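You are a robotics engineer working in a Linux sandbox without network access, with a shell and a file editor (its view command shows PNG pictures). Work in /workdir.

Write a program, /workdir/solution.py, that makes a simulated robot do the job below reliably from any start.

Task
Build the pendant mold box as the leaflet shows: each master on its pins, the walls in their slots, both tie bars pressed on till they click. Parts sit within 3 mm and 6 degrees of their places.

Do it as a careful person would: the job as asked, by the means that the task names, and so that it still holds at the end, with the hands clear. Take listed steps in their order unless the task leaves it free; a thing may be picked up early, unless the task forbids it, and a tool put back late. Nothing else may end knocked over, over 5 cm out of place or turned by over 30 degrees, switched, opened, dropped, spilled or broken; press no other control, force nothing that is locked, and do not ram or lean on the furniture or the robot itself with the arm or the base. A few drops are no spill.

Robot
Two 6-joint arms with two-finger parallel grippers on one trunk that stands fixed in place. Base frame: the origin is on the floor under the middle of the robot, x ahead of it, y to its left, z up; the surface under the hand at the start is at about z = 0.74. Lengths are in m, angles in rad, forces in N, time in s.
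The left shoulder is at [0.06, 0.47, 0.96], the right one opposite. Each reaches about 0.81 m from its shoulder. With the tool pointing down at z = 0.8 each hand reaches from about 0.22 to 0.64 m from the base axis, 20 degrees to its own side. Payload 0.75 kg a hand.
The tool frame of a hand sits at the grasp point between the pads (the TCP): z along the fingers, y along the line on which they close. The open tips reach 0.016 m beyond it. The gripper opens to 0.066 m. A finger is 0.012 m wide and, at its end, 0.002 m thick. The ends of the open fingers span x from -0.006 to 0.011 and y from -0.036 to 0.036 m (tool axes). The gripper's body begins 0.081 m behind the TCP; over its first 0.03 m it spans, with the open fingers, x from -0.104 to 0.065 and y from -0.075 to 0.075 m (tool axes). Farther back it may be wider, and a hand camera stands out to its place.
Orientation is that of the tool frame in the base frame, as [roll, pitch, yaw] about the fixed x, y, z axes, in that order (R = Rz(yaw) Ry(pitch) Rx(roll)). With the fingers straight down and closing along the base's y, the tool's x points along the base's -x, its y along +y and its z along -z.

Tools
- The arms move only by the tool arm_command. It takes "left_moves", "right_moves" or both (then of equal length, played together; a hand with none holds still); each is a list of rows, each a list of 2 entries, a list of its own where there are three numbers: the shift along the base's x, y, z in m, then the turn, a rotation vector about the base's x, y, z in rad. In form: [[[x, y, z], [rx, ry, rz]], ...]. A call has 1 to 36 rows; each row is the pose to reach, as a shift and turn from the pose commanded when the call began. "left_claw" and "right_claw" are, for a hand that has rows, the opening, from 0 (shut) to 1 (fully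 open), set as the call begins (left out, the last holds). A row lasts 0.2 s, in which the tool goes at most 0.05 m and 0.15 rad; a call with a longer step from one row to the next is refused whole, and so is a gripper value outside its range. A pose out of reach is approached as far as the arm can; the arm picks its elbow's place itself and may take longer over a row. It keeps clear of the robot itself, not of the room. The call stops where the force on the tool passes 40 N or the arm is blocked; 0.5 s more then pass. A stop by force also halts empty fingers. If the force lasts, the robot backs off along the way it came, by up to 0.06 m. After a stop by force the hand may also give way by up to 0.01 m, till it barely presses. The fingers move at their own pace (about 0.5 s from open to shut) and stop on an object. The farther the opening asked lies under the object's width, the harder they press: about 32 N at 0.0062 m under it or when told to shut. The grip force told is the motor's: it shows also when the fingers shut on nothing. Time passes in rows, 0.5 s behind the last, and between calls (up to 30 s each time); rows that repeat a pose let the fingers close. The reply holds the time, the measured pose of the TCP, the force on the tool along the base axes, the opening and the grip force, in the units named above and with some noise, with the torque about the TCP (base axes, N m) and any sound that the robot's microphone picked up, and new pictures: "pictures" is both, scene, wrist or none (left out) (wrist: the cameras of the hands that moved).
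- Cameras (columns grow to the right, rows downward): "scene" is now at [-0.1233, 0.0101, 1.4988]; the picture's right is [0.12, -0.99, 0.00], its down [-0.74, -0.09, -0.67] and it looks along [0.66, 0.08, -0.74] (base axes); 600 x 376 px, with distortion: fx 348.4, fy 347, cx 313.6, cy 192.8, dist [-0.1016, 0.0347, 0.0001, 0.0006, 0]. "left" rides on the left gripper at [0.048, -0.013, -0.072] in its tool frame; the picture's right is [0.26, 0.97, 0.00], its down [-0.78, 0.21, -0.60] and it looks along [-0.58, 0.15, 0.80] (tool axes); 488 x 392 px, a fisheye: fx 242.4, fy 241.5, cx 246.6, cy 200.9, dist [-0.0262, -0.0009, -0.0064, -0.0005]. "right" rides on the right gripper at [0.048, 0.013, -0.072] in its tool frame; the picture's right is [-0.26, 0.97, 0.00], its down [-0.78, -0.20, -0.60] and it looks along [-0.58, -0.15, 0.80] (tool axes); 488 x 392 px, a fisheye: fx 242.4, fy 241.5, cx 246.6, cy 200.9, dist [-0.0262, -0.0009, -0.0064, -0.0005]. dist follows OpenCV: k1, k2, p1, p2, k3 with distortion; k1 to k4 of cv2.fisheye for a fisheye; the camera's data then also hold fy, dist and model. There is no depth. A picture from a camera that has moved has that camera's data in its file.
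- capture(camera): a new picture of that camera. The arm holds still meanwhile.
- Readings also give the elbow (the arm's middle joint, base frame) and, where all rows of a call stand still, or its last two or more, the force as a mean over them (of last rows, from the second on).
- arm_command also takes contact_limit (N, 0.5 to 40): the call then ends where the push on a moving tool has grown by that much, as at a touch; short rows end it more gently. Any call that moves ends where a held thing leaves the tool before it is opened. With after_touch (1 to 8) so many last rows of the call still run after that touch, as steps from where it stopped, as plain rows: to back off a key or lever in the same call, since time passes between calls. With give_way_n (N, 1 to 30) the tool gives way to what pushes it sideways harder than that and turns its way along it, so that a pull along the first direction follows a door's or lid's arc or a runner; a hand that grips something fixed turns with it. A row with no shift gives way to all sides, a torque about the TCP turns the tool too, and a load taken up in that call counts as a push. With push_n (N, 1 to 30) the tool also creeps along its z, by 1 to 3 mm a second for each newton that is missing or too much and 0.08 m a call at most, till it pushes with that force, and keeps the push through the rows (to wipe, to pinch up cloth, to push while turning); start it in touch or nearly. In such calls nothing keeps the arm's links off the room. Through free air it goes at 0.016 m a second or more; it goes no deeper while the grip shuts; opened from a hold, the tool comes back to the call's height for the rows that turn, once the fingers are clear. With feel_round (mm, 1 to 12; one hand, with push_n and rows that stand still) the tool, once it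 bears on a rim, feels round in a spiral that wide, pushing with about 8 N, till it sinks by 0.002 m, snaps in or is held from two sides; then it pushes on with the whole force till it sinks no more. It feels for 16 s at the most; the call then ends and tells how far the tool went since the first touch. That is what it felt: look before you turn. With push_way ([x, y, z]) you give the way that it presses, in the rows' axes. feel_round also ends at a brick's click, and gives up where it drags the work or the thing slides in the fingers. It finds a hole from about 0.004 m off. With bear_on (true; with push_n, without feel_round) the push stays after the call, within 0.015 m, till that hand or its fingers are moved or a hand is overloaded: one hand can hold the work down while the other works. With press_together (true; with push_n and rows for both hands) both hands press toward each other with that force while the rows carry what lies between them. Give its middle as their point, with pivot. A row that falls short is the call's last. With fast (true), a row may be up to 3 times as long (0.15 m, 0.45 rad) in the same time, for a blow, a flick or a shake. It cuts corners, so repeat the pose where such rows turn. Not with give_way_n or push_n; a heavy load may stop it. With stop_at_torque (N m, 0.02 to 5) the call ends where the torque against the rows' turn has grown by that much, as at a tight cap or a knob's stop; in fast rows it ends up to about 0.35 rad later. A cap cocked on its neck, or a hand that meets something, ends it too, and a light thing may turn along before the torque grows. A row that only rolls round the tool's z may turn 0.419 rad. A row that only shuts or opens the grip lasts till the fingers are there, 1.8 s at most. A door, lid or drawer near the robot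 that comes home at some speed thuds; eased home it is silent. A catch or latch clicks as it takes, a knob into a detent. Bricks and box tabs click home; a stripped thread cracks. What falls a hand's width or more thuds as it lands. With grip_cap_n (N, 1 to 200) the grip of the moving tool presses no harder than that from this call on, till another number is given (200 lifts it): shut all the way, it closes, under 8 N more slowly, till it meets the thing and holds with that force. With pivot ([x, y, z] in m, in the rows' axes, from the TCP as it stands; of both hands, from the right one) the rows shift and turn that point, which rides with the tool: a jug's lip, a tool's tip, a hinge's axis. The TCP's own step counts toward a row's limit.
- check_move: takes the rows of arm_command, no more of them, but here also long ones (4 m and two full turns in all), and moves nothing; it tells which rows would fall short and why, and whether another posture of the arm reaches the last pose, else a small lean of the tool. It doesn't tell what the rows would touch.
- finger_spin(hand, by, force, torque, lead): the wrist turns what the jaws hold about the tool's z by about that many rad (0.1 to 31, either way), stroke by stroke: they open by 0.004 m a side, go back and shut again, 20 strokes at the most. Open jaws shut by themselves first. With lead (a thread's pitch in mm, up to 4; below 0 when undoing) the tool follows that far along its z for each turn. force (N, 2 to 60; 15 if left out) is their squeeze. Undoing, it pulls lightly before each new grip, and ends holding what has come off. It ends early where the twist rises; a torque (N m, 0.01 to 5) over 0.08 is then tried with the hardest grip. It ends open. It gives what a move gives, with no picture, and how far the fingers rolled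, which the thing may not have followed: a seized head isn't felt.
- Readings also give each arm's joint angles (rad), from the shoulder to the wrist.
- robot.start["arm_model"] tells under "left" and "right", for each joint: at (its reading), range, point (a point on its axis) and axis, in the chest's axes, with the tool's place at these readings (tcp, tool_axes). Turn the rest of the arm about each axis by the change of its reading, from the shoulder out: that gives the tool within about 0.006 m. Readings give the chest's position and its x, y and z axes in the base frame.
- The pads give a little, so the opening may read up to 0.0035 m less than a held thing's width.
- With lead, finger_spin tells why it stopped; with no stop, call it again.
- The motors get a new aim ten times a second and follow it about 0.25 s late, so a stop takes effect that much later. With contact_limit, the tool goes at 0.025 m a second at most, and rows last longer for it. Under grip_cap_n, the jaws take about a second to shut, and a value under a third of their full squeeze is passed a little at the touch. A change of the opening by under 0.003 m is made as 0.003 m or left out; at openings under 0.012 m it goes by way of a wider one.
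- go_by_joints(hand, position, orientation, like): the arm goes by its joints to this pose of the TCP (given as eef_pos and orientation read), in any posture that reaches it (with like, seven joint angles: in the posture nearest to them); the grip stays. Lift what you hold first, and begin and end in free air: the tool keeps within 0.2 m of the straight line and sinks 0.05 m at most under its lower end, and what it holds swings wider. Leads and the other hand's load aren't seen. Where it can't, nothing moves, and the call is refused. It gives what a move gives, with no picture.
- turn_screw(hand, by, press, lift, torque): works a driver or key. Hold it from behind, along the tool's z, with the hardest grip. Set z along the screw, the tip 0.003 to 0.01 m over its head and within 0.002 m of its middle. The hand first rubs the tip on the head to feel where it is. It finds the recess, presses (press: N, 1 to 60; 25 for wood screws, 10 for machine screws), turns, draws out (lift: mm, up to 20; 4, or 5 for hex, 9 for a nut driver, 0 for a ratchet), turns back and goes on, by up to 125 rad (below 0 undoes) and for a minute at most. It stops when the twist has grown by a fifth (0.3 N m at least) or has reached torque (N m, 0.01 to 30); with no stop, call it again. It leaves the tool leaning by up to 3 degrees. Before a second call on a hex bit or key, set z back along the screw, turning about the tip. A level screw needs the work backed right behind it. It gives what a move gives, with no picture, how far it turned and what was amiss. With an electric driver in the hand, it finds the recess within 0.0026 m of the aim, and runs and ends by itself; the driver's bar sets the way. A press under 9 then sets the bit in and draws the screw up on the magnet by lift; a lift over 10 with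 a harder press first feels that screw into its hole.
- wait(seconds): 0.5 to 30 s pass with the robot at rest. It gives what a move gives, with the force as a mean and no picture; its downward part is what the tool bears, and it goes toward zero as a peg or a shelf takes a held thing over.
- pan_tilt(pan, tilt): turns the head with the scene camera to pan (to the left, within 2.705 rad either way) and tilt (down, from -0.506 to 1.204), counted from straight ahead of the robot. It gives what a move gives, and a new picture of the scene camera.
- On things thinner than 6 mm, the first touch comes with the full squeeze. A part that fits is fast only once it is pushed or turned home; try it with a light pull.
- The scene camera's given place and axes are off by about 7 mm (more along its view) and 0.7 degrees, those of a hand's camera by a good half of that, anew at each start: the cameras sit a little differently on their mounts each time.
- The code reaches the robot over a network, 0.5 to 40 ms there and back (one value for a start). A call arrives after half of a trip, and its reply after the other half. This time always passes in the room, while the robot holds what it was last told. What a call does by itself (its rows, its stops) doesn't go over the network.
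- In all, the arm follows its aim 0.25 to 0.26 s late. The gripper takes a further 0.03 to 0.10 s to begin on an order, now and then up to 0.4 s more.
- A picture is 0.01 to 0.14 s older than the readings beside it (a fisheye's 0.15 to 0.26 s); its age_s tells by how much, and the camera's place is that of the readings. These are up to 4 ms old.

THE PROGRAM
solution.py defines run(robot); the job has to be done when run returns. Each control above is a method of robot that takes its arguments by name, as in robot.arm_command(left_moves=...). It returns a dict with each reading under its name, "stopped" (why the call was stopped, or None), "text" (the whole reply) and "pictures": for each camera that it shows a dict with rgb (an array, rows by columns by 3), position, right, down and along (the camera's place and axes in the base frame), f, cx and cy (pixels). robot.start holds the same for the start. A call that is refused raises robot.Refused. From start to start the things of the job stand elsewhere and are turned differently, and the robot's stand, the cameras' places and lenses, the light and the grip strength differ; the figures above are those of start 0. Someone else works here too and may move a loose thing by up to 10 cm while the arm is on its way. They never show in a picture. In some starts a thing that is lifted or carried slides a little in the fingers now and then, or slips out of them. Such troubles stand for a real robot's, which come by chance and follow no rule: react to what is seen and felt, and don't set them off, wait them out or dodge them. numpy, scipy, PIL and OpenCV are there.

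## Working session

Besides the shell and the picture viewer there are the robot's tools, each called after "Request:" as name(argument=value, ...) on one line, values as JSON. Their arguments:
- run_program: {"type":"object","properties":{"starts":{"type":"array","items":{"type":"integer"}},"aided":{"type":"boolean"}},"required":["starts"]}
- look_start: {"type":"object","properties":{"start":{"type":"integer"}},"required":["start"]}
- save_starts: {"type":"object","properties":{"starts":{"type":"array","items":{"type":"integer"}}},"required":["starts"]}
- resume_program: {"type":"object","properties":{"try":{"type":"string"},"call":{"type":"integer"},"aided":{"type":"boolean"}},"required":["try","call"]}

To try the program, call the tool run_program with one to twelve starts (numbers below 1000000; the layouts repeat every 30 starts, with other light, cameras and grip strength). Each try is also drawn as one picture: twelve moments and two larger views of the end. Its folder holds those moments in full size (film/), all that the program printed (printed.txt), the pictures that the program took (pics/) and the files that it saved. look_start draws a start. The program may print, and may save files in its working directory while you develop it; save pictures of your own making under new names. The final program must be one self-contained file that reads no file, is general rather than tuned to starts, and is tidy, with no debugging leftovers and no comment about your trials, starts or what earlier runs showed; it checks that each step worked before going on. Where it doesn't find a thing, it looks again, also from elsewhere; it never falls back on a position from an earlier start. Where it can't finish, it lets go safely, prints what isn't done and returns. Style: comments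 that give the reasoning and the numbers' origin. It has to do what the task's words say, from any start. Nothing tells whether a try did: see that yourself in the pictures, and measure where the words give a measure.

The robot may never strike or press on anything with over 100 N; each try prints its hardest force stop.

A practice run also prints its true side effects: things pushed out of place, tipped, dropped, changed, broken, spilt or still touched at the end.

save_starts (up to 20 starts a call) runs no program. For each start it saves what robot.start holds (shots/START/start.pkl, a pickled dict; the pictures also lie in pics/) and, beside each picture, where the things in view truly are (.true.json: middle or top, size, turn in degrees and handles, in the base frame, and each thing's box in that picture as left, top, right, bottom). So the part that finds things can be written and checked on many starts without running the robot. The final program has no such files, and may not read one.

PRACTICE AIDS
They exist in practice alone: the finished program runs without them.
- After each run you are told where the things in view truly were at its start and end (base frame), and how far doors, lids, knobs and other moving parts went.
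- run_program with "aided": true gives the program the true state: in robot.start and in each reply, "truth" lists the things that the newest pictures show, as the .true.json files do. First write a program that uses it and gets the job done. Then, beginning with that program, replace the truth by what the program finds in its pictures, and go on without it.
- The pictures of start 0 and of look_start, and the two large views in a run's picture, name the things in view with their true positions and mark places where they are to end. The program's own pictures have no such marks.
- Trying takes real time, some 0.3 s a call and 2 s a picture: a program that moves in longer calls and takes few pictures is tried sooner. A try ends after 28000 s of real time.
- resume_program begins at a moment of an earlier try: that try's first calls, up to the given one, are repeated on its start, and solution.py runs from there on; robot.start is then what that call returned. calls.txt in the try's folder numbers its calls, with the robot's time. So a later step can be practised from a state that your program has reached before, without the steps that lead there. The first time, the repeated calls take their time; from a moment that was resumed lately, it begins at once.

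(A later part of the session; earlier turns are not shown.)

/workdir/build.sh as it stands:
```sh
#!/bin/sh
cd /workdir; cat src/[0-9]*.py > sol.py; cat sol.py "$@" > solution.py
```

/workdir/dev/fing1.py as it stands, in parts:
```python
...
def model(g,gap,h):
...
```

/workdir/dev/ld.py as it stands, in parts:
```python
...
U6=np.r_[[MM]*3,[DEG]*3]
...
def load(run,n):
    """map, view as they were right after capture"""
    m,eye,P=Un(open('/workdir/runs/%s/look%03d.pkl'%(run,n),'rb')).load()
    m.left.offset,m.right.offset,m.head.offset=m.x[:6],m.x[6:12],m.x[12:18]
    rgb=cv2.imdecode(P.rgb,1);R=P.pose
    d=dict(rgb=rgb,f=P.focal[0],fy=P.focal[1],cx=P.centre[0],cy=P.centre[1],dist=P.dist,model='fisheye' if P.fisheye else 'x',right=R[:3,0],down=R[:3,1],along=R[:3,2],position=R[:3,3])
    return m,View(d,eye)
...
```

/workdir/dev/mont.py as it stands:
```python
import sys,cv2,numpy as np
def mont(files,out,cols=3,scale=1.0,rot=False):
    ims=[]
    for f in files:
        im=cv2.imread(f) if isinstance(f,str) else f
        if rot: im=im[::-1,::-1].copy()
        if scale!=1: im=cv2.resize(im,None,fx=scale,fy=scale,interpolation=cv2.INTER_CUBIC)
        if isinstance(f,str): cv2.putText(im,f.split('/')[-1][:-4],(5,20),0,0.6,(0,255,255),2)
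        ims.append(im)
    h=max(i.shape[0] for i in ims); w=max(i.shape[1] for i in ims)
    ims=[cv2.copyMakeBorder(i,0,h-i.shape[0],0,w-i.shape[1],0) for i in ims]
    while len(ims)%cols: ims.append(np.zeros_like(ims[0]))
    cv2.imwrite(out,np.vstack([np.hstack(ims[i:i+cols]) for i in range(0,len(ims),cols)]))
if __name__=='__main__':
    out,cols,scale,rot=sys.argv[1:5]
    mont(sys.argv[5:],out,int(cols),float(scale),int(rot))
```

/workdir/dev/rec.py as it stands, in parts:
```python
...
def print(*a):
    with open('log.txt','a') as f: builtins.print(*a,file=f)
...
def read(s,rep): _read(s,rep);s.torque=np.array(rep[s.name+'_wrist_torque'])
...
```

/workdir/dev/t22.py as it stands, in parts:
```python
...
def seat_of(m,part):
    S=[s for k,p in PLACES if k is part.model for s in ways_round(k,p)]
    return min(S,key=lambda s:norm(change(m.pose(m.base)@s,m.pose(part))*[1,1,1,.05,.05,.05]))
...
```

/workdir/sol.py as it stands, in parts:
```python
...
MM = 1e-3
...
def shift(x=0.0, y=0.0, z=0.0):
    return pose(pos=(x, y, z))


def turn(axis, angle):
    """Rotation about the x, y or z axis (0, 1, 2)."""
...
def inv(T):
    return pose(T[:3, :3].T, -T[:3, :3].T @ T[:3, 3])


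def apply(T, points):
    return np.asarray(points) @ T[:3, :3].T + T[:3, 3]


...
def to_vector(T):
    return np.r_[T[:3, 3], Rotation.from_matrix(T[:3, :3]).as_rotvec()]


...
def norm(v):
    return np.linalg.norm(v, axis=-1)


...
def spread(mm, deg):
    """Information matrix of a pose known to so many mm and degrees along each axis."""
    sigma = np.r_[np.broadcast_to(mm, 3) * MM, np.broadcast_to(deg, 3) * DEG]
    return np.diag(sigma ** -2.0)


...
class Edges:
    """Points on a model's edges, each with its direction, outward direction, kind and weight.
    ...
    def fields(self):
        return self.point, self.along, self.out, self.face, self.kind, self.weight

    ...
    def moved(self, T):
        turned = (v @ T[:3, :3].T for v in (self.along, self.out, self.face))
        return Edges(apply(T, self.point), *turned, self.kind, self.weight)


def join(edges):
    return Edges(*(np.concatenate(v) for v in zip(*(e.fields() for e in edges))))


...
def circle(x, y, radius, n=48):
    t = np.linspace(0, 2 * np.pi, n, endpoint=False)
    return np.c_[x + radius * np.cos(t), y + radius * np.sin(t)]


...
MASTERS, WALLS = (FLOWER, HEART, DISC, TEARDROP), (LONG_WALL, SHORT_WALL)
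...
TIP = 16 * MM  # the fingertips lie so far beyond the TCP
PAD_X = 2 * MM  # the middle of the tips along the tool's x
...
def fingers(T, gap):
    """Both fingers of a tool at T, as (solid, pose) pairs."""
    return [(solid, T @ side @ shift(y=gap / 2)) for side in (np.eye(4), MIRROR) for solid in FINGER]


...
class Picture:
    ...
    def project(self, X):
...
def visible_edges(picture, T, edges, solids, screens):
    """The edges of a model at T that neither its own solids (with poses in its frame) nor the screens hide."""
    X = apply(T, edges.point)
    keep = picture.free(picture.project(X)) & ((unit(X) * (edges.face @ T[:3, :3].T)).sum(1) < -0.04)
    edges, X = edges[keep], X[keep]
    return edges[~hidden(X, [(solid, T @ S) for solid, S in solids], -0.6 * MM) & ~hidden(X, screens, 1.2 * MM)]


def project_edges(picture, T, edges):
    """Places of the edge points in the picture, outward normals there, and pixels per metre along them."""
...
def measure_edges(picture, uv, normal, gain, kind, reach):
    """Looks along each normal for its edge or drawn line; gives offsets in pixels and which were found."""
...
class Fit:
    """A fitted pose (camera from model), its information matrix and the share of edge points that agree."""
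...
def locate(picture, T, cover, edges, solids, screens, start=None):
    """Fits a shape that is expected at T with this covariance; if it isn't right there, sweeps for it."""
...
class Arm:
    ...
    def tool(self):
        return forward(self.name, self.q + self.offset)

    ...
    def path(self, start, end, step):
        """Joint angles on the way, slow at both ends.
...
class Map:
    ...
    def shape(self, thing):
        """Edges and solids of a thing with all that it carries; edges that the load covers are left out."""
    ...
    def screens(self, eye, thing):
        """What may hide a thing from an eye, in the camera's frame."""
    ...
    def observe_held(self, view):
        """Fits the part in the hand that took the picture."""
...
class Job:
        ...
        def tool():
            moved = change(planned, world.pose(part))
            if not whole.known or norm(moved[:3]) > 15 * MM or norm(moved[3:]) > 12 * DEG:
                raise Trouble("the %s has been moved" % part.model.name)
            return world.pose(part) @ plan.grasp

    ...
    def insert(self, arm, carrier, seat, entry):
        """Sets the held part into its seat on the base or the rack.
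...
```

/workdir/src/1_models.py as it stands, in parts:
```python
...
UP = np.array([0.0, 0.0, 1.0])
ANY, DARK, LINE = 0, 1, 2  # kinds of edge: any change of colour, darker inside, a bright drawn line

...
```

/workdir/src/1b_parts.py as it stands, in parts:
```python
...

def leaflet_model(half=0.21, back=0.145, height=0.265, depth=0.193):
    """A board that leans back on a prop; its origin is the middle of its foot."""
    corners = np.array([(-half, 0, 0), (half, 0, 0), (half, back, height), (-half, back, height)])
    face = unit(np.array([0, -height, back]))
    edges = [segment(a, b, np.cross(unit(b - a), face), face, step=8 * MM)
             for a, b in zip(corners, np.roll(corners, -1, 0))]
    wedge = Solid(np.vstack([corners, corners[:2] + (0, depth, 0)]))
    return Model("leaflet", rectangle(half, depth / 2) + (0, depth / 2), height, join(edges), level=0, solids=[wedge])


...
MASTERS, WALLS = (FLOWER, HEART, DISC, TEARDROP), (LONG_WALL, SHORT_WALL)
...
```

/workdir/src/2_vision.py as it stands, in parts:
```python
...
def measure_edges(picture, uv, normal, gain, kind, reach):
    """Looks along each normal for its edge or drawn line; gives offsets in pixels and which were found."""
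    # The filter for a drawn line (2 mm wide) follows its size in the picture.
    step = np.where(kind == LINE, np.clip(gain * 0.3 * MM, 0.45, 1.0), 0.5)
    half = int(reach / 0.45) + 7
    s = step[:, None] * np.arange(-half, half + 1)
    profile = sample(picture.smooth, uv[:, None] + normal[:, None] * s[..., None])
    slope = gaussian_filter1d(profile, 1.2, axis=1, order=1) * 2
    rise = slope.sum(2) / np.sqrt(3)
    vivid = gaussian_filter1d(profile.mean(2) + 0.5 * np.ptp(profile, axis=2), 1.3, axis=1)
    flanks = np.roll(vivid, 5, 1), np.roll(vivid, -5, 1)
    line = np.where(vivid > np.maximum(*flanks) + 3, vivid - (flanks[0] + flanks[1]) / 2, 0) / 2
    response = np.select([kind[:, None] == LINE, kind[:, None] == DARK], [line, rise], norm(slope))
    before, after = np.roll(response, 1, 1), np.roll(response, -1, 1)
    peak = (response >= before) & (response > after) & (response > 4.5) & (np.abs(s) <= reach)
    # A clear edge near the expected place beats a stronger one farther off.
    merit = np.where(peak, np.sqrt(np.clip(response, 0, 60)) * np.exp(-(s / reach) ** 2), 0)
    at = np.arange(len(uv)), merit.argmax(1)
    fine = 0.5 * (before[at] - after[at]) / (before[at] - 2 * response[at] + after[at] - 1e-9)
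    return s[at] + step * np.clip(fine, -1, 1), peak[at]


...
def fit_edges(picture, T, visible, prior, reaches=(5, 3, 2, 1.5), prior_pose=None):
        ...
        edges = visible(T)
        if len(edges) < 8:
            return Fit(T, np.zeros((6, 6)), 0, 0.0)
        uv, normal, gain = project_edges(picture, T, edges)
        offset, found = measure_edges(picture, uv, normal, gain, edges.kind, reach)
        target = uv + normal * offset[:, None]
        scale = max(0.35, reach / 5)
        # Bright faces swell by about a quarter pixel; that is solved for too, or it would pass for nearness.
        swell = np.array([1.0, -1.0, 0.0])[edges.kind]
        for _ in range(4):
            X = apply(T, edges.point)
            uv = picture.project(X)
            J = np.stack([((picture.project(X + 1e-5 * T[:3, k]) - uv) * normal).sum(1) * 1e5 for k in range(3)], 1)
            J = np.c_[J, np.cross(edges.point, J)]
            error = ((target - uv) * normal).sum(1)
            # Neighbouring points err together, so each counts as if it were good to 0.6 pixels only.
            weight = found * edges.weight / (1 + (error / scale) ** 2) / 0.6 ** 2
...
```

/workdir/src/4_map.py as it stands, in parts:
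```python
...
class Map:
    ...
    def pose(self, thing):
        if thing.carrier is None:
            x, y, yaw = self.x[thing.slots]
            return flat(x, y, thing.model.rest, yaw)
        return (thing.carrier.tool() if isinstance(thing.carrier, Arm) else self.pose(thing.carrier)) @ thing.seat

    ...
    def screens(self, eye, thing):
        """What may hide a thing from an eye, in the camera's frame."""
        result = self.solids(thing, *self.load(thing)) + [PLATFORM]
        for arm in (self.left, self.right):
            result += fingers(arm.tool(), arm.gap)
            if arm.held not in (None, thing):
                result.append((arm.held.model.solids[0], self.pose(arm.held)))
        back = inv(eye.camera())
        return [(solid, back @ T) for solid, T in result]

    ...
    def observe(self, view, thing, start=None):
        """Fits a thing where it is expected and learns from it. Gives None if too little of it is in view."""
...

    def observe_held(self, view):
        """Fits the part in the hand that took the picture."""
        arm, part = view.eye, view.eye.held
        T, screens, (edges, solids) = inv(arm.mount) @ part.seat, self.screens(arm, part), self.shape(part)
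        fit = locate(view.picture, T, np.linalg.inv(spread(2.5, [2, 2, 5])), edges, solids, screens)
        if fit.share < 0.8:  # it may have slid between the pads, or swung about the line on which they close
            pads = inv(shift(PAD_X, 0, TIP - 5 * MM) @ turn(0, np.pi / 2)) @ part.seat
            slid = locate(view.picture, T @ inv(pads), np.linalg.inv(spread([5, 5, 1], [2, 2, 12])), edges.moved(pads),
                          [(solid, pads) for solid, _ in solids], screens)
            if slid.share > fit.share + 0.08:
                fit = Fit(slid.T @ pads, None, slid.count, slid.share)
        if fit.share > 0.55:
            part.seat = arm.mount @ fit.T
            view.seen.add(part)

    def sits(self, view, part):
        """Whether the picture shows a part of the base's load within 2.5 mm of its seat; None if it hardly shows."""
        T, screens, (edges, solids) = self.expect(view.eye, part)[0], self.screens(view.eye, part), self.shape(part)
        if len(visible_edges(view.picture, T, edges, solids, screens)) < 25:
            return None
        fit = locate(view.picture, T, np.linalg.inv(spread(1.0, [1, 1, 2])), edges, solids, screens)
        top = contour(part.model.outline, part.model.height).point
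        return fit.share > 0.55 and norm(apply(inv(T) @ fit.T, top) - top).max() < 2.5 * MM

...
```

View /workdir/v/a.png

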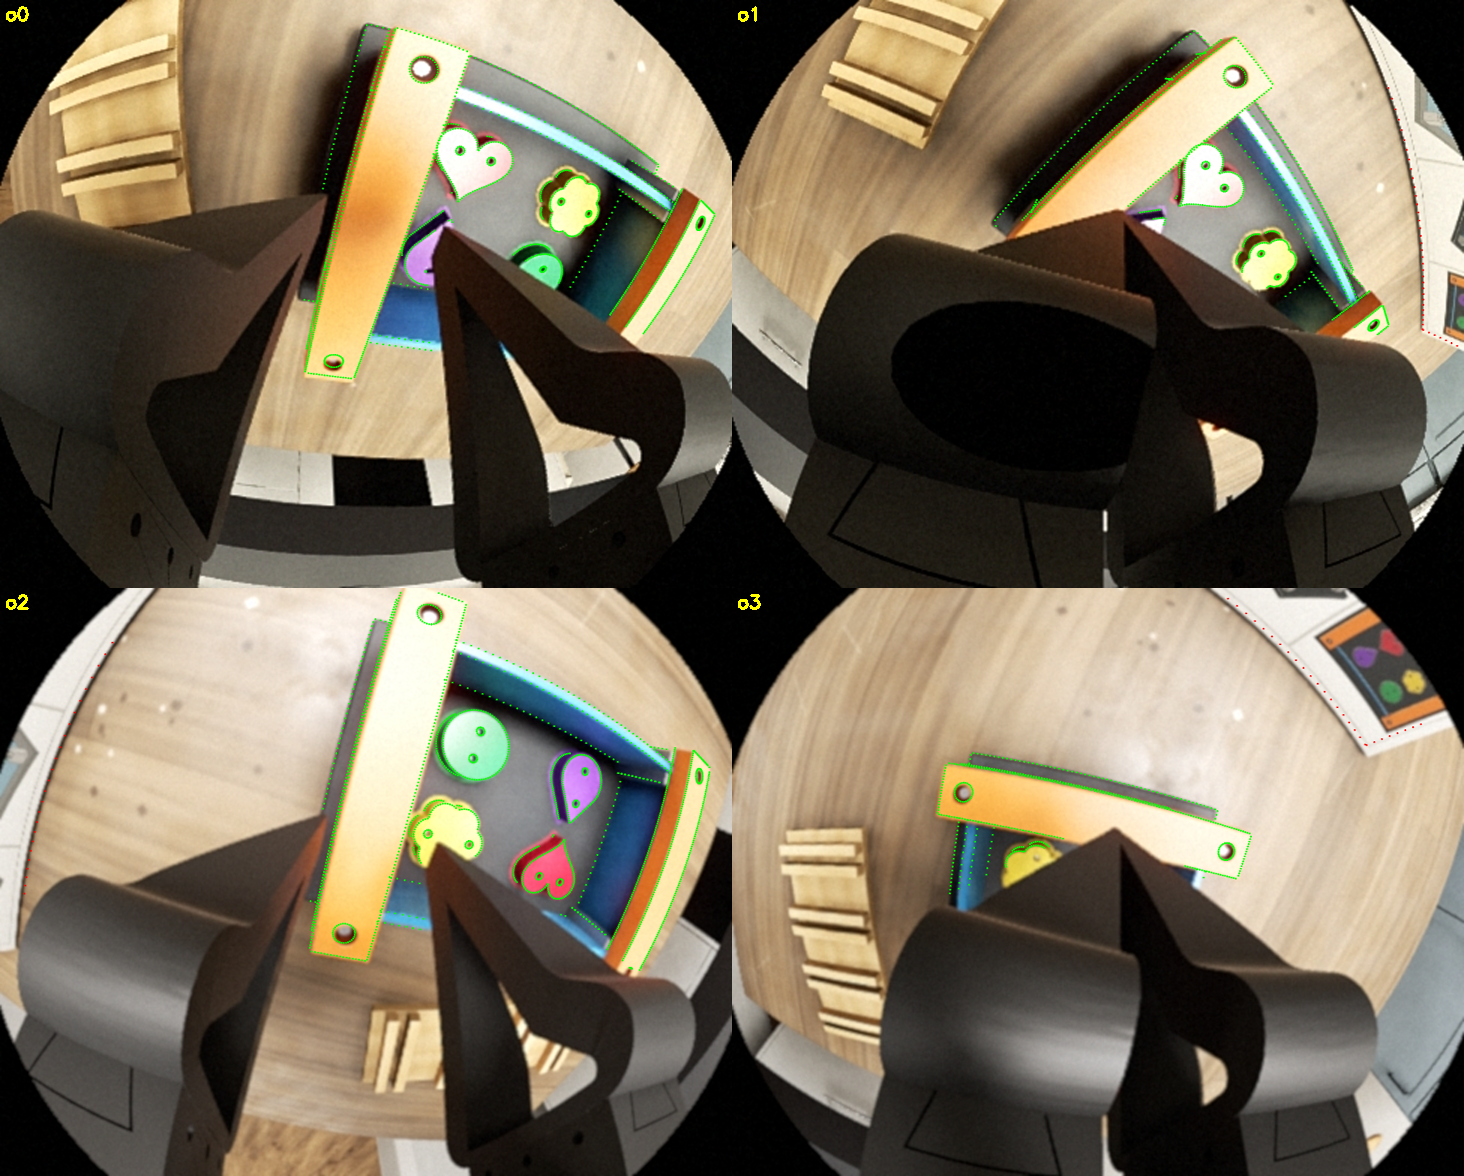

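```bash
cd /workdir && cat > dev/t23.py <<'E'
import sys;sys.path.insert(0,'/workdir/dev')
from ld import *
run=sys.argv[1];first=None
for n in range(int(sys.argv[2]),int(sys.argv[3]),int(sys.argv[4])):
    m,v=load(run,n);arm=v.eye;part=arm.held
    if part is None: continue
    if first is None: first=part.seat
    T=inv(arm.mount)@first;edges,solids=m.shape(part);scr=m.screens(arm,part)
    f=locate(v.picture,T,np.linalg.inv(spread(2.5,[2,2,5])),edges,solids,scr)
    C=np.linalg.inv(f.info+spread(2.5,[2,2,5]))
    print(n,'tracked',(to_vector(inv(first)@part.seat)/U6).round(1),'fresh',(to_vector(inv(T)@f.T)/U6).round(1),'sh%.2f'%f.share,'sd',(np.sqrt(np.diag(C))/U6).round(1))
E
python3 dev/t23.py 018_start4 130 188 5; python3 dev/t23.py 018_start5 69 80 1
```

```text
130 tracked [0. 0. 0. 0. 0. 0.] fresh [-0.3 -0.3  0.7 -0.1 -0.2 -0.1] sh0.90 sd [0.1 0.2 0.1 0.7 0.2 0.1]
135 tracked [-1.1  0.2  0.3 -0.  -1.  -0.8] fresh [-1.4  0.3  0.2  0.6 -1.6 -0.9] sh0.77 sd [0.2 0.2 0.1 0.7 0.3 0.1]
140 tracked [-1.2  0.4  0.4  0.5 -0.8 -0.9] fresh [ 0.2 -0.2  1.1 -0.5  2.  -0.1] sh0.74 sd [0.1 0.2 0.1 0.7 0.3 0.1]
145 tracked [-1.1  0.2  0.   0.3 -2.4 -0.5] fresh [-0.8  0.1  0.1 -0.4 -1.9 -0.3] sh0.74 sd [0.2 0.1 0.1 0.4 0.3 0.1]
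150 tracked [-1.4  0.3  0.2  0.2 -2.2 -0.8] fresh [ 0.3 -0.2  1.  -0.1  1.3  0.2] sh0.74 sd [0.1 0.2 0.1 0.7 0.3 0.1]
155 tracked [-1.5  0.3  0.2  0.1 -1.9 -1. ] fresh [-0.1 -0.2  2.  -0.1  3.7  0.4] sh0.79 sd [0.1 0.2 0.1 0.7 0.3 0.1]
160 tracked [-1.6  0.1  0.9 -0.2  0.6 -0.6] fresh [-1.5  0.3  0.9  0.2  0.3 -0.8] sh0.76 sd [0.2 0.2 0.1 0.8 0.3 0.1]
165 tracked [-1.4  0.2  1.1 -0.8  1.1 -1. ] fresh [-0.1 -0.1  1.9  0.1  3.7 -0.1] sh0.80 sd [0.1 0.2 0.1 0.7 0.2 0.1]
170 tracked [-1.2  0.1  1.5 -1.2  2.1 -1. ] fresh [ 0.3 -0.1  2.3 -0.1  5.  -0.1] sh0.75 sd [0.1 0.2 0.1 0.7 0.2 0.1]
175 tracked [-1.5  0.1  1.2 -0.7  1.  -0.8] fresh [ 0.2 -0.2  2.4 -0.1  5.   0.4] sh0.74 sd [0.1 0.2 0.2 0.7 0.3 0.1]
180 tracked [-1.  -0.2  2.8 -0.2  4.1 -0.2] fresh [-1.6  0.2  1.4 -0.2  1.5 -1. ] sh0.75 sd [0.1 0.1 0.1 0.4 0.3 0.1]
185 tracked [-1.3  0.1  1.9 -1.2  3.  -1. ] fresh [-1.4  0.2  1.9 -1.   3.1 -1. ] sh0.72 sd [0.1 0.1 0.1 0.4 0.3 0.1]
69 tracked [0. 0. 0. 0. 0. 0.] fresh [-0.   0.3  1.4  0.7 -0.1 -0.2] sh0.88 sd [0.3 0.2 0.5 0.2 0.3 0.1]
70 tracked [-0.   0.3  1.4  0.7 -0.1 -0.2] fresh [-0.   0.1  1.2  0.4 -0.1 -0.1] sh0.85 sd [0.3 0.1 0.6 0.2 0.4 0.1]
71 tracked [-0.2  0.1  1.5  0.4  0.1 -0.1] fresh [-1.3  0.1  1.9  0.5 -0.  -0.1] sh0.91 sd [0.2 0.1 0.5 0.2 0.3 0.1]
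72 tracked [-1.4  0.1  2.   0.5  0.  -0.1] fresh [-2.   0.   1.6  0.4 -0.8 -0.2] sh0.83 sd [0.2 0.2 0.4 0.2 0.2 0.1]
73 tracked [-2.3  0.   2.5  0.5  0.1 -0.1] fresh [-4.4  0.5 -2.   0.4  1.4  0. ] sh0.89 sd [0.3 0.2 0.6 0.2 0.4 0.1]
74 tracked [-4.4  0.5 -1.9  0.4  1.4  0.1] fresh [-0.1  0.1  1.3  0.4  0.  -0.2] sh0.89 sd [0.3 0.1 0.6 0.2 0.3 0.1]
75 tracked [-7.3  0.3  0.2  0.5  2.4  0.1] fresh [ 1.6  0.6 -2.3  0.2 -3.5  0.1] sh0.89 sd [0.2 0.2 0.4 0.2 0.2 0.1]
76 tracked [ 1.5  0.2  3.3  0.4 -3.7  0.1] fresh [ 1.6  0.6 -1.1  0.4 -3.5  0.1] sh0.92 sd [0.2 0.2 0.6 0.2 0.2 0.1]
77 tracked [ 1.5  0.2  3.4  0.5 -3.7  0.1] fresh [-0.7  0.4  2.   0.5 -1.2  0.3] sh0.84 sd [0.2 0.2 0.4 0.2 0.2 0.1]
78 tracked [ 1.6  0.2  2.8  0.4 -4.2 -0.1] fresh [-6.6  0.3  0.4 -0.1 -3.1  0.3] sh0.77 sd [0.6 0.2 1.9 0.2 0.9 0.1]
79 tracked [ 2.6 -0.2  6.6  0.2 -7.1 -0.3] fresh [-6.7  0.6 -0.6  0.2 -2.2  0.7] sh0.71 sd [0.3 0.1 0.8 0.2 0.6 0.1]
```

```bash
cd /workdir && cat > dev/t24.py <<'E'
import sys;sys.path.insert(0,'/workdir/dev')
from ld import *
ims=[]
for a in sys.argv[1:]:
    run,n=a.split(':');m,v=load(run,int(n));arm=v.eye;part=arm.held;m.observe_held(v)
    P=v.picture;sc=3;im=cv2.resize(P.rgb[...,::-1],None,fx=sc,fy=sc,interpolation=cv2.INTER_CUBIC)
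    e,s=m.shape(part);T=inv(arm.mount)@part.seat;e=visible_edges(P,T,e,s,m.screens(arm,part))
    uv,nm,g=project_edges(P,T,e);off,found=measure_edges(P,uv,nm,g,e.kind,1.5)
    for u,ok in zip(uv,found&(abs(off)<.8)): cv2.circle(im,tuple(int(x) for x in np.round((u*sc+(sc-1)/2)*8)),8,(0,255,0) if ok else (0,0,255),-1,cv2.LINE_AA,3)
    a,b=P.project(apply(T,[[-.04,0,part.model.height],[.04,0,part.model.height]]));c=(a+b)/2*sc;ang=np.degrees(np.arctan((b-a)[0]/(b-a)[1]))
    M=cv2.getRotationMatrix2D((float(c[0]),float(c[1])),-ang,1);M[:,2]+=(170-c[0],0)
    ims.append(cv2.warpAffine(im,M,(340,1120)))
cv2.imwrite('/workdir/v/a.png',np.hstack(ims))
E
python3 dev/t24.py 018_start5:70 018_start5:74 018_start5:90 018_start4:140 018_start4:165
```

```text
(no output)
```

View /workdir/v/a.png

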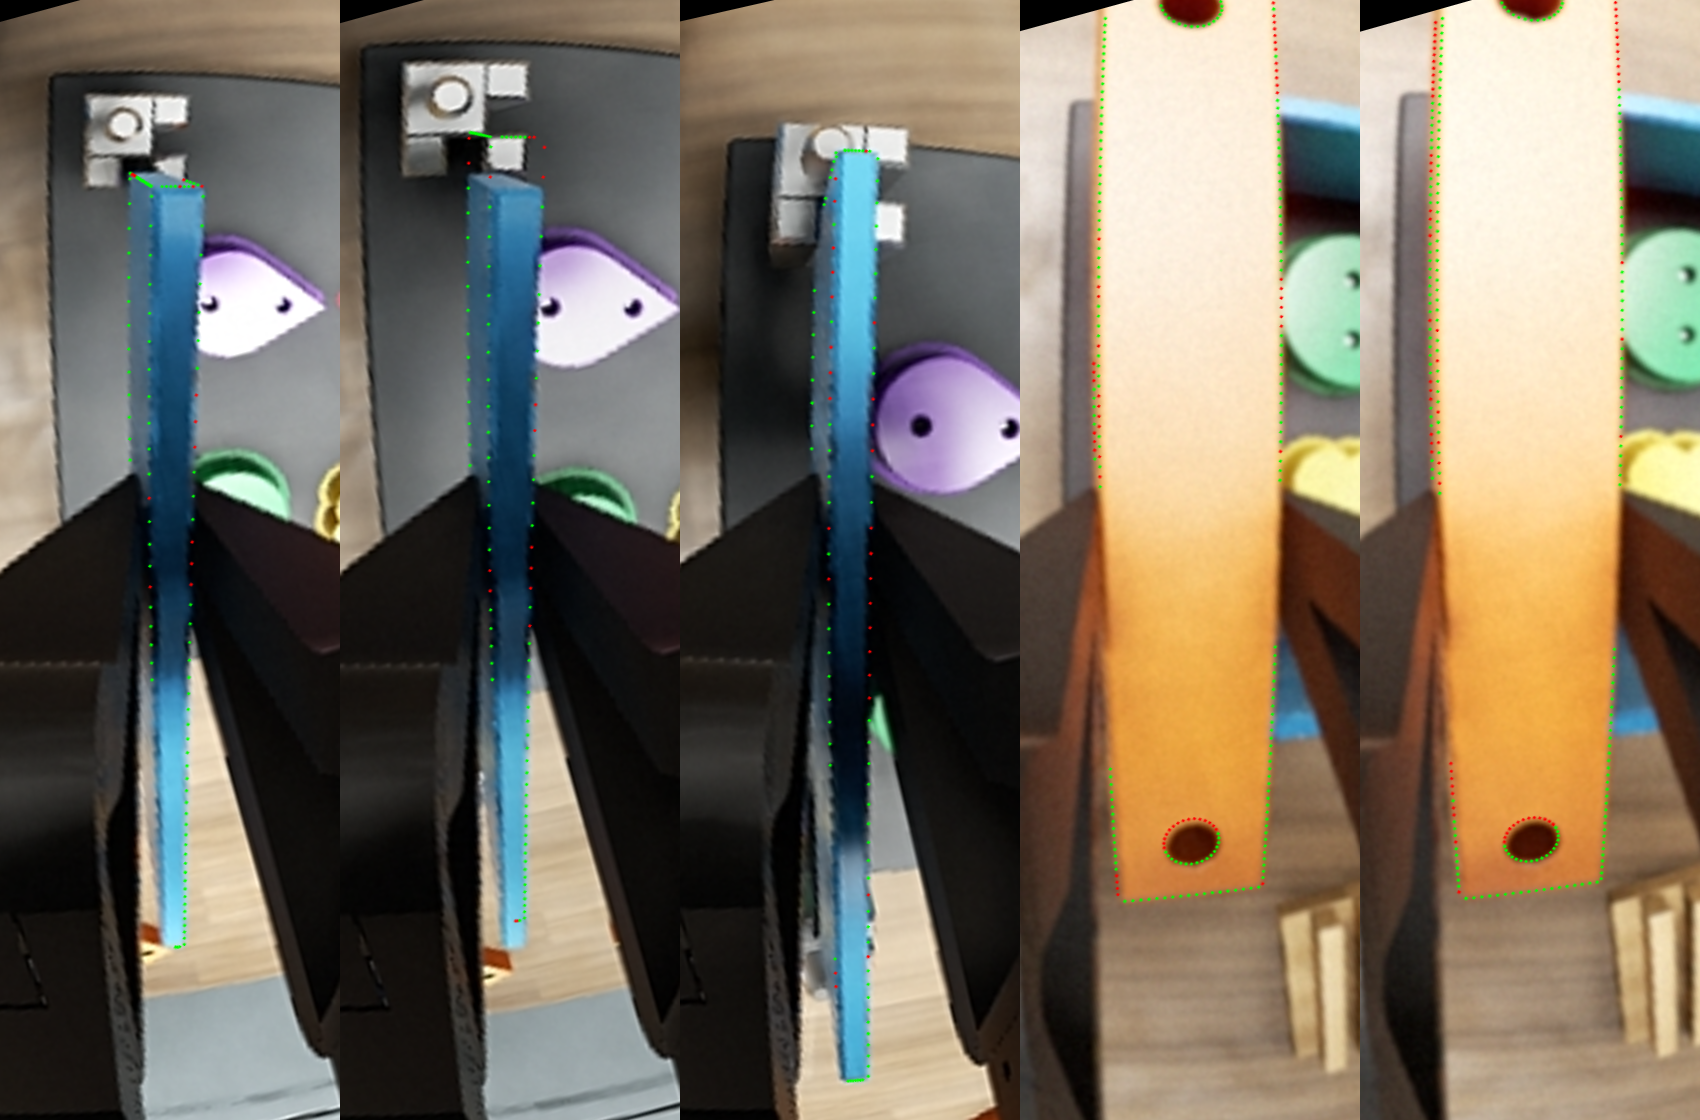

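```bash
cd /workdir && python3 - <<'E'
p='src/4_map.py';s=open(p).read()
old=s[s.index('    def observe_held'):s.index('    def sits')]
new='''    def observe_held(self, view):
        """Fits the part in the hand that took the picture; it stays as gripped unless it has clearly moved."""
        arm, part = view.eye, view.eye.held
        T, screens, (edges, solids) = inv(arm.mount) @ part.seat, self.screens(arm, part), self.shape(part)
        if part.model not in MASTERS:
            # Seen from so near, the bevels of the long edges pass for distance; ends and holes tell the truth.
            edges = Edges(*edges.fields()[:5], edges.weight * np.where(np.abs(edges.along[:, 1]) + edges.kind > 0.9, 1, 0.2))
        fit = locate(view.picture, T, arm.doubt_of_seat, edges, solids, screens)
        if fit.share < 0.88:  # it may have slid between the pads, or swung about the line on which they close
            pads = inv(shift(PAD_X, 0, TIP - 5 * MM) @ turn(0, np.pi / 2)) @ part.seat
            slid = locate(view.picture, T @ inv(pads), np.linalg.inv(spread([3, 3, 0.5], [1.5, 1.5, 9])),
                          edges.moved(pads), [(solid, pads) for solid, _ in solids], screens)
            if slid.share > fit.share + 0.1:
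                fit = Fit(slid.T @ pads, None, slid.count, slid.share)
        if fit.share > 0.55:
            part.seat, arm.doubt_of_seat = arm.mount @ fit.T, np.linalg.inv(spread(0.2, 0.1))
            view.seen.add(part)

'''
s=s.replace(old,new)
s=s.replace("result += fingers(arm.tool(), arm.gap)","result += fingers(arm.tool(), arm.gap + 3 * MM * bool(arm.held))  # a grip reads too narrow")
open(p,'w').write(s)
E
./build.sh dev/rec.py
cat > dev/t25.py <<'E'
# replay in-hand tracking
import sys,re,glob;sys.path.insert(0,'/workdir/dev')
from ld import *
from t22 import seat_of
import collections
FITS=[];_l=sol.locate
def loc(*a,**k): f=_l(*a,**k);FITS.append(f);return f
sol.locate=loc
def pick_doubt(model): return np.linalg.inv(spread(2,[1,1,5]) if model in MASTERS else spread([1.5,1,1.2],[1,.15,1.5]))
S=collections.defaultdict(list)
for f in sorted(glob.glob('/workdir/runs/%s*/log.txt'%sys.argv[1])):
    run=f.split('/')[-2];seat=None
    for l in open(f):
        if l.startswith('PICK'):
            if seat is not None and kind in sys.argv[2]: print(run[4:],kind,line)
            seat=None;line='';kind=l.split()[2]
        g=re.match(r'  L(\d+)\[.*held',l)
        if g and kind in sys.argv[2]:
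            m,v=load(run,int(g.group(1)));arm=v.eye;part=arm.held
            if seat is None: seat,doubt=part.seat,pick_doubt(part.model)
            part.seat,arm.doubt_of_seat=seat,doubt;FITS.clear();m.observe_held(v)
            d=to_vector(inv(seat)@part.seat)/U6;big=np.abs(d[[0,2,4]]).max()>.7
            if big or not line: line+=' L%s(%s)%s'%(g.group(1),'/'.join('%.2f'%x.share for x in FITS),d[[0,2,4]].round(1))
            else: line+='.' if max(x.share for x in FITS)>.75 else '?'
            seat,doubt=part.seat,arm.doubt_of_seat
        g=re.match(r'  borne\[(\d+)\] \[(.*?)\]',l)
        if g and kind in sys.argv[2]:
            old=np.array([float(x) for x in g.group(2).split()])
            if old[2]<(12 if kind!='tie' else 11):
                m.observe(v,m.base);new=to_vector(inv(m.pose(m.base)@seat_of(m,part))@m.pose(part))/U6;line+=' B%s'%new[[0,1,2,4]].round(1);S[kind].append(new)
    if seat is not None and kind in sys.argv[2]: print(run[4:],kind,line)
for k,v in S.items(): print(k,len(v),np.mean(v,0).round(1),np.std(v,0).round(1))
E
(python3 dev/t25.py 018 tie > /tmp/a.txt & python3 dev/t25.py 018 long,short; wait; cat /tmp/a.txt) | sed 's/  */ /g; s/\[ /[/g'
```

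```text
start1 long L49(0.80/0.82)[0.1 -0.3 -0. ].... L54(0.71/0.91)[-0.5 -1. 0.8] L55(0.55/0.75)[0.3 0.7 -0.6] B[1.2 1. -1.8 -1. ]
start1 long L59(0.99)[0.2 0.2 -0. ]..... B[0.1 0.4 -0. 0.2]
start1 short L68(0.89)[-0.1 0.2 -0. ].... L73(0.47/0.80)[-0.8 0.1 1.4] B[-1.2 0.7 -0.5 2.6]
start1 short L77(0.84/0.94)[-1.7 -0.4 -0. ]. L79(0.75/0.88)[-0.9 -1.2 1.1]. L81(0.82/0.94)[0.6 -0.5 -1. ]? B[1.3 -0. -0.2 -1.4]
start2 long L64(0.98)[0.8 0. 0. ].... L69(0.50/0.71)[1.1 -1.1 -2.2] B[0.4 0.1 -3.2 -2. ]
start2 long L73(0.97)[0.6 -0. 0. ].. L76(0.62/0.94)[0.9 -1.7 -2. ].. L79(0.55/0.89)[0.6 -0.9 -1.7] B[0.1 0.5 -1.6 -1.2] L80(0.80/0.91)[-0.1 0. 1.1].. L83(0.27/0.95)[-1.5 1.6 4. ].... L88(0.77/0.87)[4.2 0.2 0.5] L89(0.41/0.73)[-0.2 -2.7 -6.5] B[5.1 0.7 -3.7 -7.8]
start2 short L94(0.99)[-1.6 -0.2 -0. ]....? B[0.5 0.7 -1.5 0.1]
start2 short L103(0.93)[1. -0.2 0. ].. L106(0.46/0.76)[3.3 -0.9 -3.5] L107(0.33/0.90)[1.3 -0.3 -0.2]. B[4.6 0.1 -1.9 -4.5]
start3 long L53(0.71/0.72)[-0.5 -0. -0. ]...... B[-0.5 0.5 -2.7 -0.1]
start3 long L63(0.96)[-0.4 -0.1 -0. ]..... B[-0.4 0.9 0.3 0.3]
start3 short L72(0.87/0.95)[0.8 -0.3 -0. ].... L77(0.73/0.90)[0.9 -0.7 -1.7] B[0.6 0.9 -0.6 -1.8]
start3 short L81(0.96)[-0.3 -0.1 0. ]...?. B[0. -0.7 -1.4 -0.3]
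start4 long L63(0.86/0.86)[-0.3 0.3 -0. ]....... B[-0.6 -0.1 -2.2 0.4]
start4 long L74(0.90)[0.6 -0.2 0. ] L75(0.23/0.92)[-2.3 -2.5 4.5]....? B[0.8 0.3 -1.6 -0.6]
start4 short L84(0.92)[0.1 -0. 0. ]...... B[-1.2 -0.5 -1.1 1.2]
start4 short L94(0.97)[-0.5 0.1 -0. ] L95(0.82/0.93)[0.6 -0.2 -0.7]. L97(0.65/0.81)[8.3 0.1 -0.1] L98(0.57/0.90)[-8.6 -0.4 0.6].. L101(0.64/0.79)[13.6 0.3 -8.5] L102(0.44/0.82)[-0.7 0.5 2.3] L103(0.26/0.87)[1. 0.3 -2.5] L104(0.27/0.80)[1.9 0.1 0.9]. L106(0.24/0.79)[-6.2 2.4 2.1] L107(0.68/0.86)[-4.5 -2.5 1.9]. B[6.9 -0.8 -2.5 -10.1]
start5 long L60(0.89)[0.6 -0.8 -0. ].... L65(0.61/0.82)[-3.1 2.8 5.8] B[-4.5 -0.1 1.1 6.5]
start5 long L69(0.81/0.84)[-0.1 1.4 -0. ]..... L75(0.45/0.92)[1.4 -3.2 -3.3] L76(0.69/0.86)[1. 4.2 -1.3]. L78(0.50/0.86)[-3.9 4.3 -5.9].. L81(0.30/0.91)[7. 1. -3.]... L85(0.63/0.90)[-1.7 2. -3. ] L86(0.49/0.78)[1.8 -0.8 -0.3] B[0.1 0.1 4.5 -3. ] L87(0.73/0.90)[-0.7 -1.3 2.2].. L90(0.48/0.88)[3.6 4.1 -8.4]..... B[0.2 -0.2 2.5 -0.7]
start5 long L98(0.86/0.87)[-1.2 1.3 -0. ].... L103(0.63/0.89)[1.1 0.9 -1.5].. L106(0.58/0.90)[-0.4 3.2 -0.3]. L108(0.26/0.89)[3.6 1.2 -6.4] L109(0.74/0.92)[0.3 -0.6 -0.9]. L111(0.62/0.92)[0.2 0.4 -1.2] L112(0.74/0.87)[-1.9 0.1 0. ] B[-1.5 -0.8 3.9 -1.5]
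start5 short L116(0.86/0.89)[0.9 -1.6 0. ].... L121(0.67/0.80)[-0.5 0.7 0.8] B[-1.9 0.3 -0.6 1.4]
start5 short L125(0.90)[0.2 0.2 0. ]... L129(0.65/0.95)[1.1 0.4 -1.4].... B[0.8 -0. 0.2 -0.2]
long 13 [0. 0.3 -0.3 0.1 -0.8 -0.3] [2. 0.5 2.6 0.4 3. 0.3]
short 10 [1. 0.1 -1. -0.3 -1.3 -0.1] [2.6 0.6 0.8 0.4 3.5 0.6]
start1 tie L86(0.92)[0.7 1.2 -0. ].... B[-2.2 -0.3 7.6 0.4].... B[-1.8 -0.9 0.9 0.8]
start1 tie L100(0.84/0.85)[-0.2 -1.9 0. ].
start1 tie L105(0.87/0.88)[-1.7 -0.8 -0.2].... B[-0.2 0.4 3.6 0.6]... B[-0. 0.3 3.7 0.7]...... B[0.1 0.5 3.7 0.6]... B[0.2 0.3 3.9 0.7]... B[0.1 0.5 4. 0.4]... B[0.4 0.5 4.3 0.2]..... B[0.7 -0.4 2.3 0.6]
start2 tie L112(0.92)[-0.2 0.5 -0.2] L113(0.50/0.93)[-0.3 -1.5 2. ]... B[1. -0.1 1.2 -0.5]
start2 tie L122(0.86/0.85)[-0.2 -0.2 -0. ].
start2 tie L127(0.70/0.81)[-0.1 1.4 -1.1]?... B[0.1 -0.8 1. -0.6]
start3 tie L90(0.66/0.80)[0.7 2.5 2.6]...? B[0.9 0.4 7.8 1.6]... B[0.5 0.5 0.9 1.6]
start3 tie L103(0.75/0.76)[-0.1 0.5 0.1]?... B[0.1 0.3 1.8 -0. ]
start4 tie L11(0.74/0.77)[0.6 0.9 0.1] L12(0.61/0.72)[1.4 2. -1.3]
start4 tie L112(0.83/0.90)[2. 0.3 0. ].?.? B[-0.2 0.5 -1.5 -2.4]
start4 tie L122(0.76/0.78)[0. -0.8 -0.1] L123(0.68/0.82)[-0.4 0.3 -1.2]
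start4 tie L130(0.81/0.82)[-0.2 0.7 -0. ].... B[-1.3 -0.6 9.5 -0.4]... B[-1.1 -0.5 7.3 2.1].. L140(0.74/0.85)[0.7 0.4 1.5] L141(0.64/0.87)[0.3 -0.3 -1.6] B[-0.6 -2.4 10.6 1.8]... B[-0.5 -0.1 5.2 4. ]..... B[-0.8 0.2 4.8 3.3]... B[-0.9 0.1 5.1 3.3].. L155(0.72/0.84)[0. 0.8 2.4] B[-0.5 -1.5 7.3 5. ]....? B[-0.4 0.4 3.7 2.5]... B[-0.8 0.1 5.2 3.6]... B[-1.1 0.3 4.4 2.3].. L169(0.74/0.85)[0.9 0.7 1.9] B[-0.1 -0.4 8.5 3.1]... B[-0.2 -1.5 11. 2.9]... B[-0.4 -1.3 8.8 4.2].... B[-0.5 0. 3.5 2.9]..... B[-0.6 -0.3 6.4 3.2].... B[-0.5 0.4 3.2 2.1]
start5 tie L137(0.84/0.86)[1.9 1. 0.2].... B[-0.2 -0.8 0.1 -1.1]
start5 tie L147(0.78/0.84)[-0.6 2. -0. ].
start5 tie L152(0.85/0.89)[1.5 0.6 0.2].... B[-0.2 0.4 -0.4 0.3]
tie 33 [-0.3 -0.2 4.5 -0.6 1.5 0.1] [0.7 0.7 3.1 1.1 1.7 0.5]
```

```bash
cd /workdir && python3 - <<'E'
p='src/1_models.py';s=open(p).read()
s=s.replace("ANY, DARK, LINE = 0, 1, 2  # kinds of edge: any change of colour, darker inside, a bright drawn line","ANY, DARK, LINE, BLUE = range(4)  # kinds of edge: any change of colour, darker inside, a drawn line, bluer inside")
open(p,'w').write(s)
p='src/2_vision.py';s=open(p).read()
s=s.replace("response = np.select([kind[:, None] == LINE, kind[:, None] == DARK], [line, rise], norm(slope))","response = np.choose(kind[:, None], [norm(slope), rise, line, slope[..., 0] - slope[..., 2]])")
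s=s.replace("np.array([1.0, -1.0, 0.0])[edges.kind]","np.array([1.0, -1.0, 0.0, 1.0])[edges.kind]")
open(p,'w').write(s)
p='src/4_map.py';s=open(p).read()
old=s[s.index('    def observe_held'):s.index('    def sits')]
new='''    def observe_held(self, view):
        """Fits the part in the hand that took the picture.

        It is as it was, or has swung about the line on which the pads close, or has slid between
        them; each bolder account has to fit clearly better.
        """
        arm, part = view.eye, view.eye.held
        pads = inv(shift(PAD_X, 0, TIP - 5 * MM) @ turn(0, np.pi / 2)) @ part.seat
        T, screens = inv(arm.mount) @ part.seat @ inv(pads), self.screens(arm, part)
        edges, solids, best = close_up(part.model).moved(pads), [(part.model.solids[0], pads)], None
        for leeway in (arm.leeway, spread(0.3, [0.3, 0.3, 6]), spread([3, 3, 0.5], [2, 2, 6])):
            fit = locate(view.picture, T, np.linalg.inv(leeway), edges, solids, screens)
            if best is None or fit.share > best.share + 0.12:
                best = fit
            if best.share > 0.88:
                break
        if best.share > 0.55:
            part.seat, arm.leeway = arm.mount @ best.T @ pads, spread(0.15, 0.15)
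            view.seen.add(part)

'''
s=s.replace(old,new)
open(p,'w').write(s)
p='src/1b_parts.py';s=open(p).read()
s=s.replace('''def leaflet_model(''','''def close_up(model):
    """The edges to go by when the part is in the hand.

    From so near, the bevels of long edges pass for distance, so ends and holes count most. Behind
    a wall's ends come the posts, which have like edges but are not blue.
    """
    point, along, out, face, kind, weight = model.edges.fields()
    if model in MASTERS:
        return model.edges
    telling = (np.abs(along[:, 1]) > 0.9) | (kind == DARK)
    return Edges(point, along, out, face, BLUE if model in WALLS else kind, weight * np.where(telling, 1, 0.2))


def leaflet_model(''')
open(p,'w').write(s)
p='dev/t25.py';s=open(p).read()
s=s.replace("def pick_doubt(model): return np.linalg.inv(spread(2,[1,1,5]) if model in MASTERS else spread([1.5,1,1.2],[1,.15,1.5]))","def pick_doubt(model): return spread(2,[2,5,1]) if model in MASTERS else spread([1.5,1.2,1],[1,1.5,.2])")
s=s.replace("doubt_of_seat","leeway")
s=s.replace("        if g and kind in sys.argv[2]:\n            m,v=load","        if g and kind in sys.argv[2]:\n            m,v=load").replace("            if seat is None: seat,doubt","            if part.model in WALLS and seat is not None and m.pose(part)[2,3]<.765 and abs(m.pose(part)[2,3]-.756)<.01 and line.count('.')>4: part.seat=seat;continue\n            if seat is None: seat,doubt")
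open(p,'w').write(s)
E
./build.sh dev/rec.py;(python3 dev/t25.py 018 tie > /tmp/a.txt & python3 dev/t25.py 018 long,short; wait; tail -1 /tmp/a.txt) | sed 's/  */ /g; s/\[ /[/g'
```

```text
start1 long L49(0.43/0.45/0.56)[0.5 6.8 -13.8]????? B[1.4 1.5 5.6 -14.8]
start1 long L59(0.97)[0.4 0.2 -0. ].... B[0.2 0.2 0.1 0.2]
start1 short L68(0.49/0.47/0.50)[0. 0. 0.]???? B[-0.5 0.5 -0.7 1.1]
start1 short L77(0.84/0.70/0.88)[-1.6 -0.3 -0.1].... B[1.2 -0.4 2.3 -1. ]
start2 long L64(0.97)[0.7 0.1 0. ].... B[-0.7 -0.1 -2. 0.2]
start2 long L73(0.98)[0.6 0. 0. ].. L76(0.19/0.84/0.86)[1.1 -0.9 -2.3].. B[-0.2 0.2 0.2 0.3]... L83(0.07/0.83/0.84)[-2.7 2.5 5.9]..... B[-0.8 0.7 0.9 0.3]
start2 short L94(1.00)[-1.7 -0.1 0. ].... B[0.4 0.5 -1.4 0.1]
start2 short L103(0.97)[1. -0.1 0. ] L104(0.26/0.76/0.87)[-1.1 0.2 2.7] L105(0.28/0.80/0.84)[1.4 -0.1 -2.9] L106(0.36/0.80/0.85)[-0.6 0.1 1.9] L107(0.27/0.40/0.80)[2. 0.3 -0.3] B[1.7 0.2 -0.4 0.7]
start3 long L53(0.70/0.69/0.71)[-0.4 0. -0. ].?... B[-0.8 0.7 -3.1 0.5]
start3 long L63(0.98)[-0.4 -0.2 -0. ].... B[0.1 0.9 0.2 0.4]
start3 short L72(0.78/0.65/0.89)[0.8 -0.4 -0. ]?.?. B[0.4 1.3 -0.2 -0.6]
start3 short L81(0.96)[-0.3 -0.2 0. ].... B[0. -0.6 -1.5 -0.4]
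start4 long L63(0.35/0.36/0.35)[0. 0. 0.]...... B[-0.7 -0.1 -2.5 0.4]
start4 long L74(0.90)[0.6 -0.2 0. ] L75(0.20/0.85/0.90)[-2. -1.7 4.3].... B[0.9 0.2 -0.8 -0.7]
start4 short L84(0.50/0.48/0.52)[0. 0. 0.]..... B[-1.4 -0.7 -1.3 1.2]
start4 short L94(0.99)[-0.5 0.1 -0. ] L95(0.26/0.74/0.88)[0.2 -0.3 1.7] L96(0.27/0.71/0.92)[0.1 -0.5 -2.1] L97(0.41/0.48/0.83)[2.4 -0.4 0.1]? L99(0.24/0.48/0.95)[-2.5 -0.1 0.3]. L101(0.35/0.67/0.82)[1.3 -0.1 0.7] L102(0.24/0.61/0.89)[-1.4 0.2 -0.6] L103(0.35/0.67/0.88)[2.7 -0.5 -0.5] L104(0.21/0.67/0.88)[-5. 0.4 5.8]... B[0.5 -0.7 -4.1 -0.5]
start5 long L60(0.73/0.68/0.73)[0.8 -0.7 -0. ].... B[-1.3 -0.6 -1.4 0.8]
start5 long L69(0.85/0.89/0.89)[-0.1 1.4 -0.1]..... L75(0.31/0.95)[1.8 1.7 -3.9].. L78(0.39/0.91)[2. 2. -4.7].. L81(0.16/0.89)[2.3 2.3 -5.4]... L85(0.60/0.86/0.86)[0.9 0.9 -2.1] B[1.1 0.3 3.3 -2.5] L87(0.53/0.86/0.87)[-0.9 -0.6 1.7].. L90(0.32/0.62/0.61)[2.4 2.3 -5.6] L91(0.57/0.62/0.82)[-1.3 2.2 -2.1] L92(0.19/0.35/0.93)[-1. 8.4 -6.9]?? B[-3.7 -0.5 12.1 -7.2]
start5 long L98(0.89)[-1.2 1.2 -0.1].... L103(0.63/0.93)[0.9 0.8 -1.8].. L106(0.38/0.94)[1.1 0.9 -2.4]. L108(0.09/0.89)[2.7 2.2 -5.6].. L111(0.63/0.90)[0.4 0.4 -1. ] B[0.8 -0.5 3.2 -2.3]
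start5 short L116(0.65/0.59/0.65)[1.1 -1.6 -0. ].. L119(0.59/0.71/0.84)[-1.2 0.9 1.3] L120(0.61/0.88/0.87)[1.3 -1. -1.3] B[-1.2 0.4 -1.2 0.6]
start5 short L125(0.89)[0.3 0.1 0. ]... L129(0.29/0.82/0.79)[0.6 -0. -1.1]... B[0.1 0.6 -0.5 0.1]
long 13 [-0.3 0.2 1.2 0.1 -1.9 -0.1] [1.3 0.6 4. 0.3 4.3 0.9]
short 10 [0.1 0.1 -0.9 -0.1 0.1 -0.2] [0.9 0.6 1.5 0.5 0.7 0.2]
tie 33 [-0.3 -0.1 4.4 -0.4 0.4 -0. ] [0.7 0.7 3. 1.1 1.6 0.4]
```

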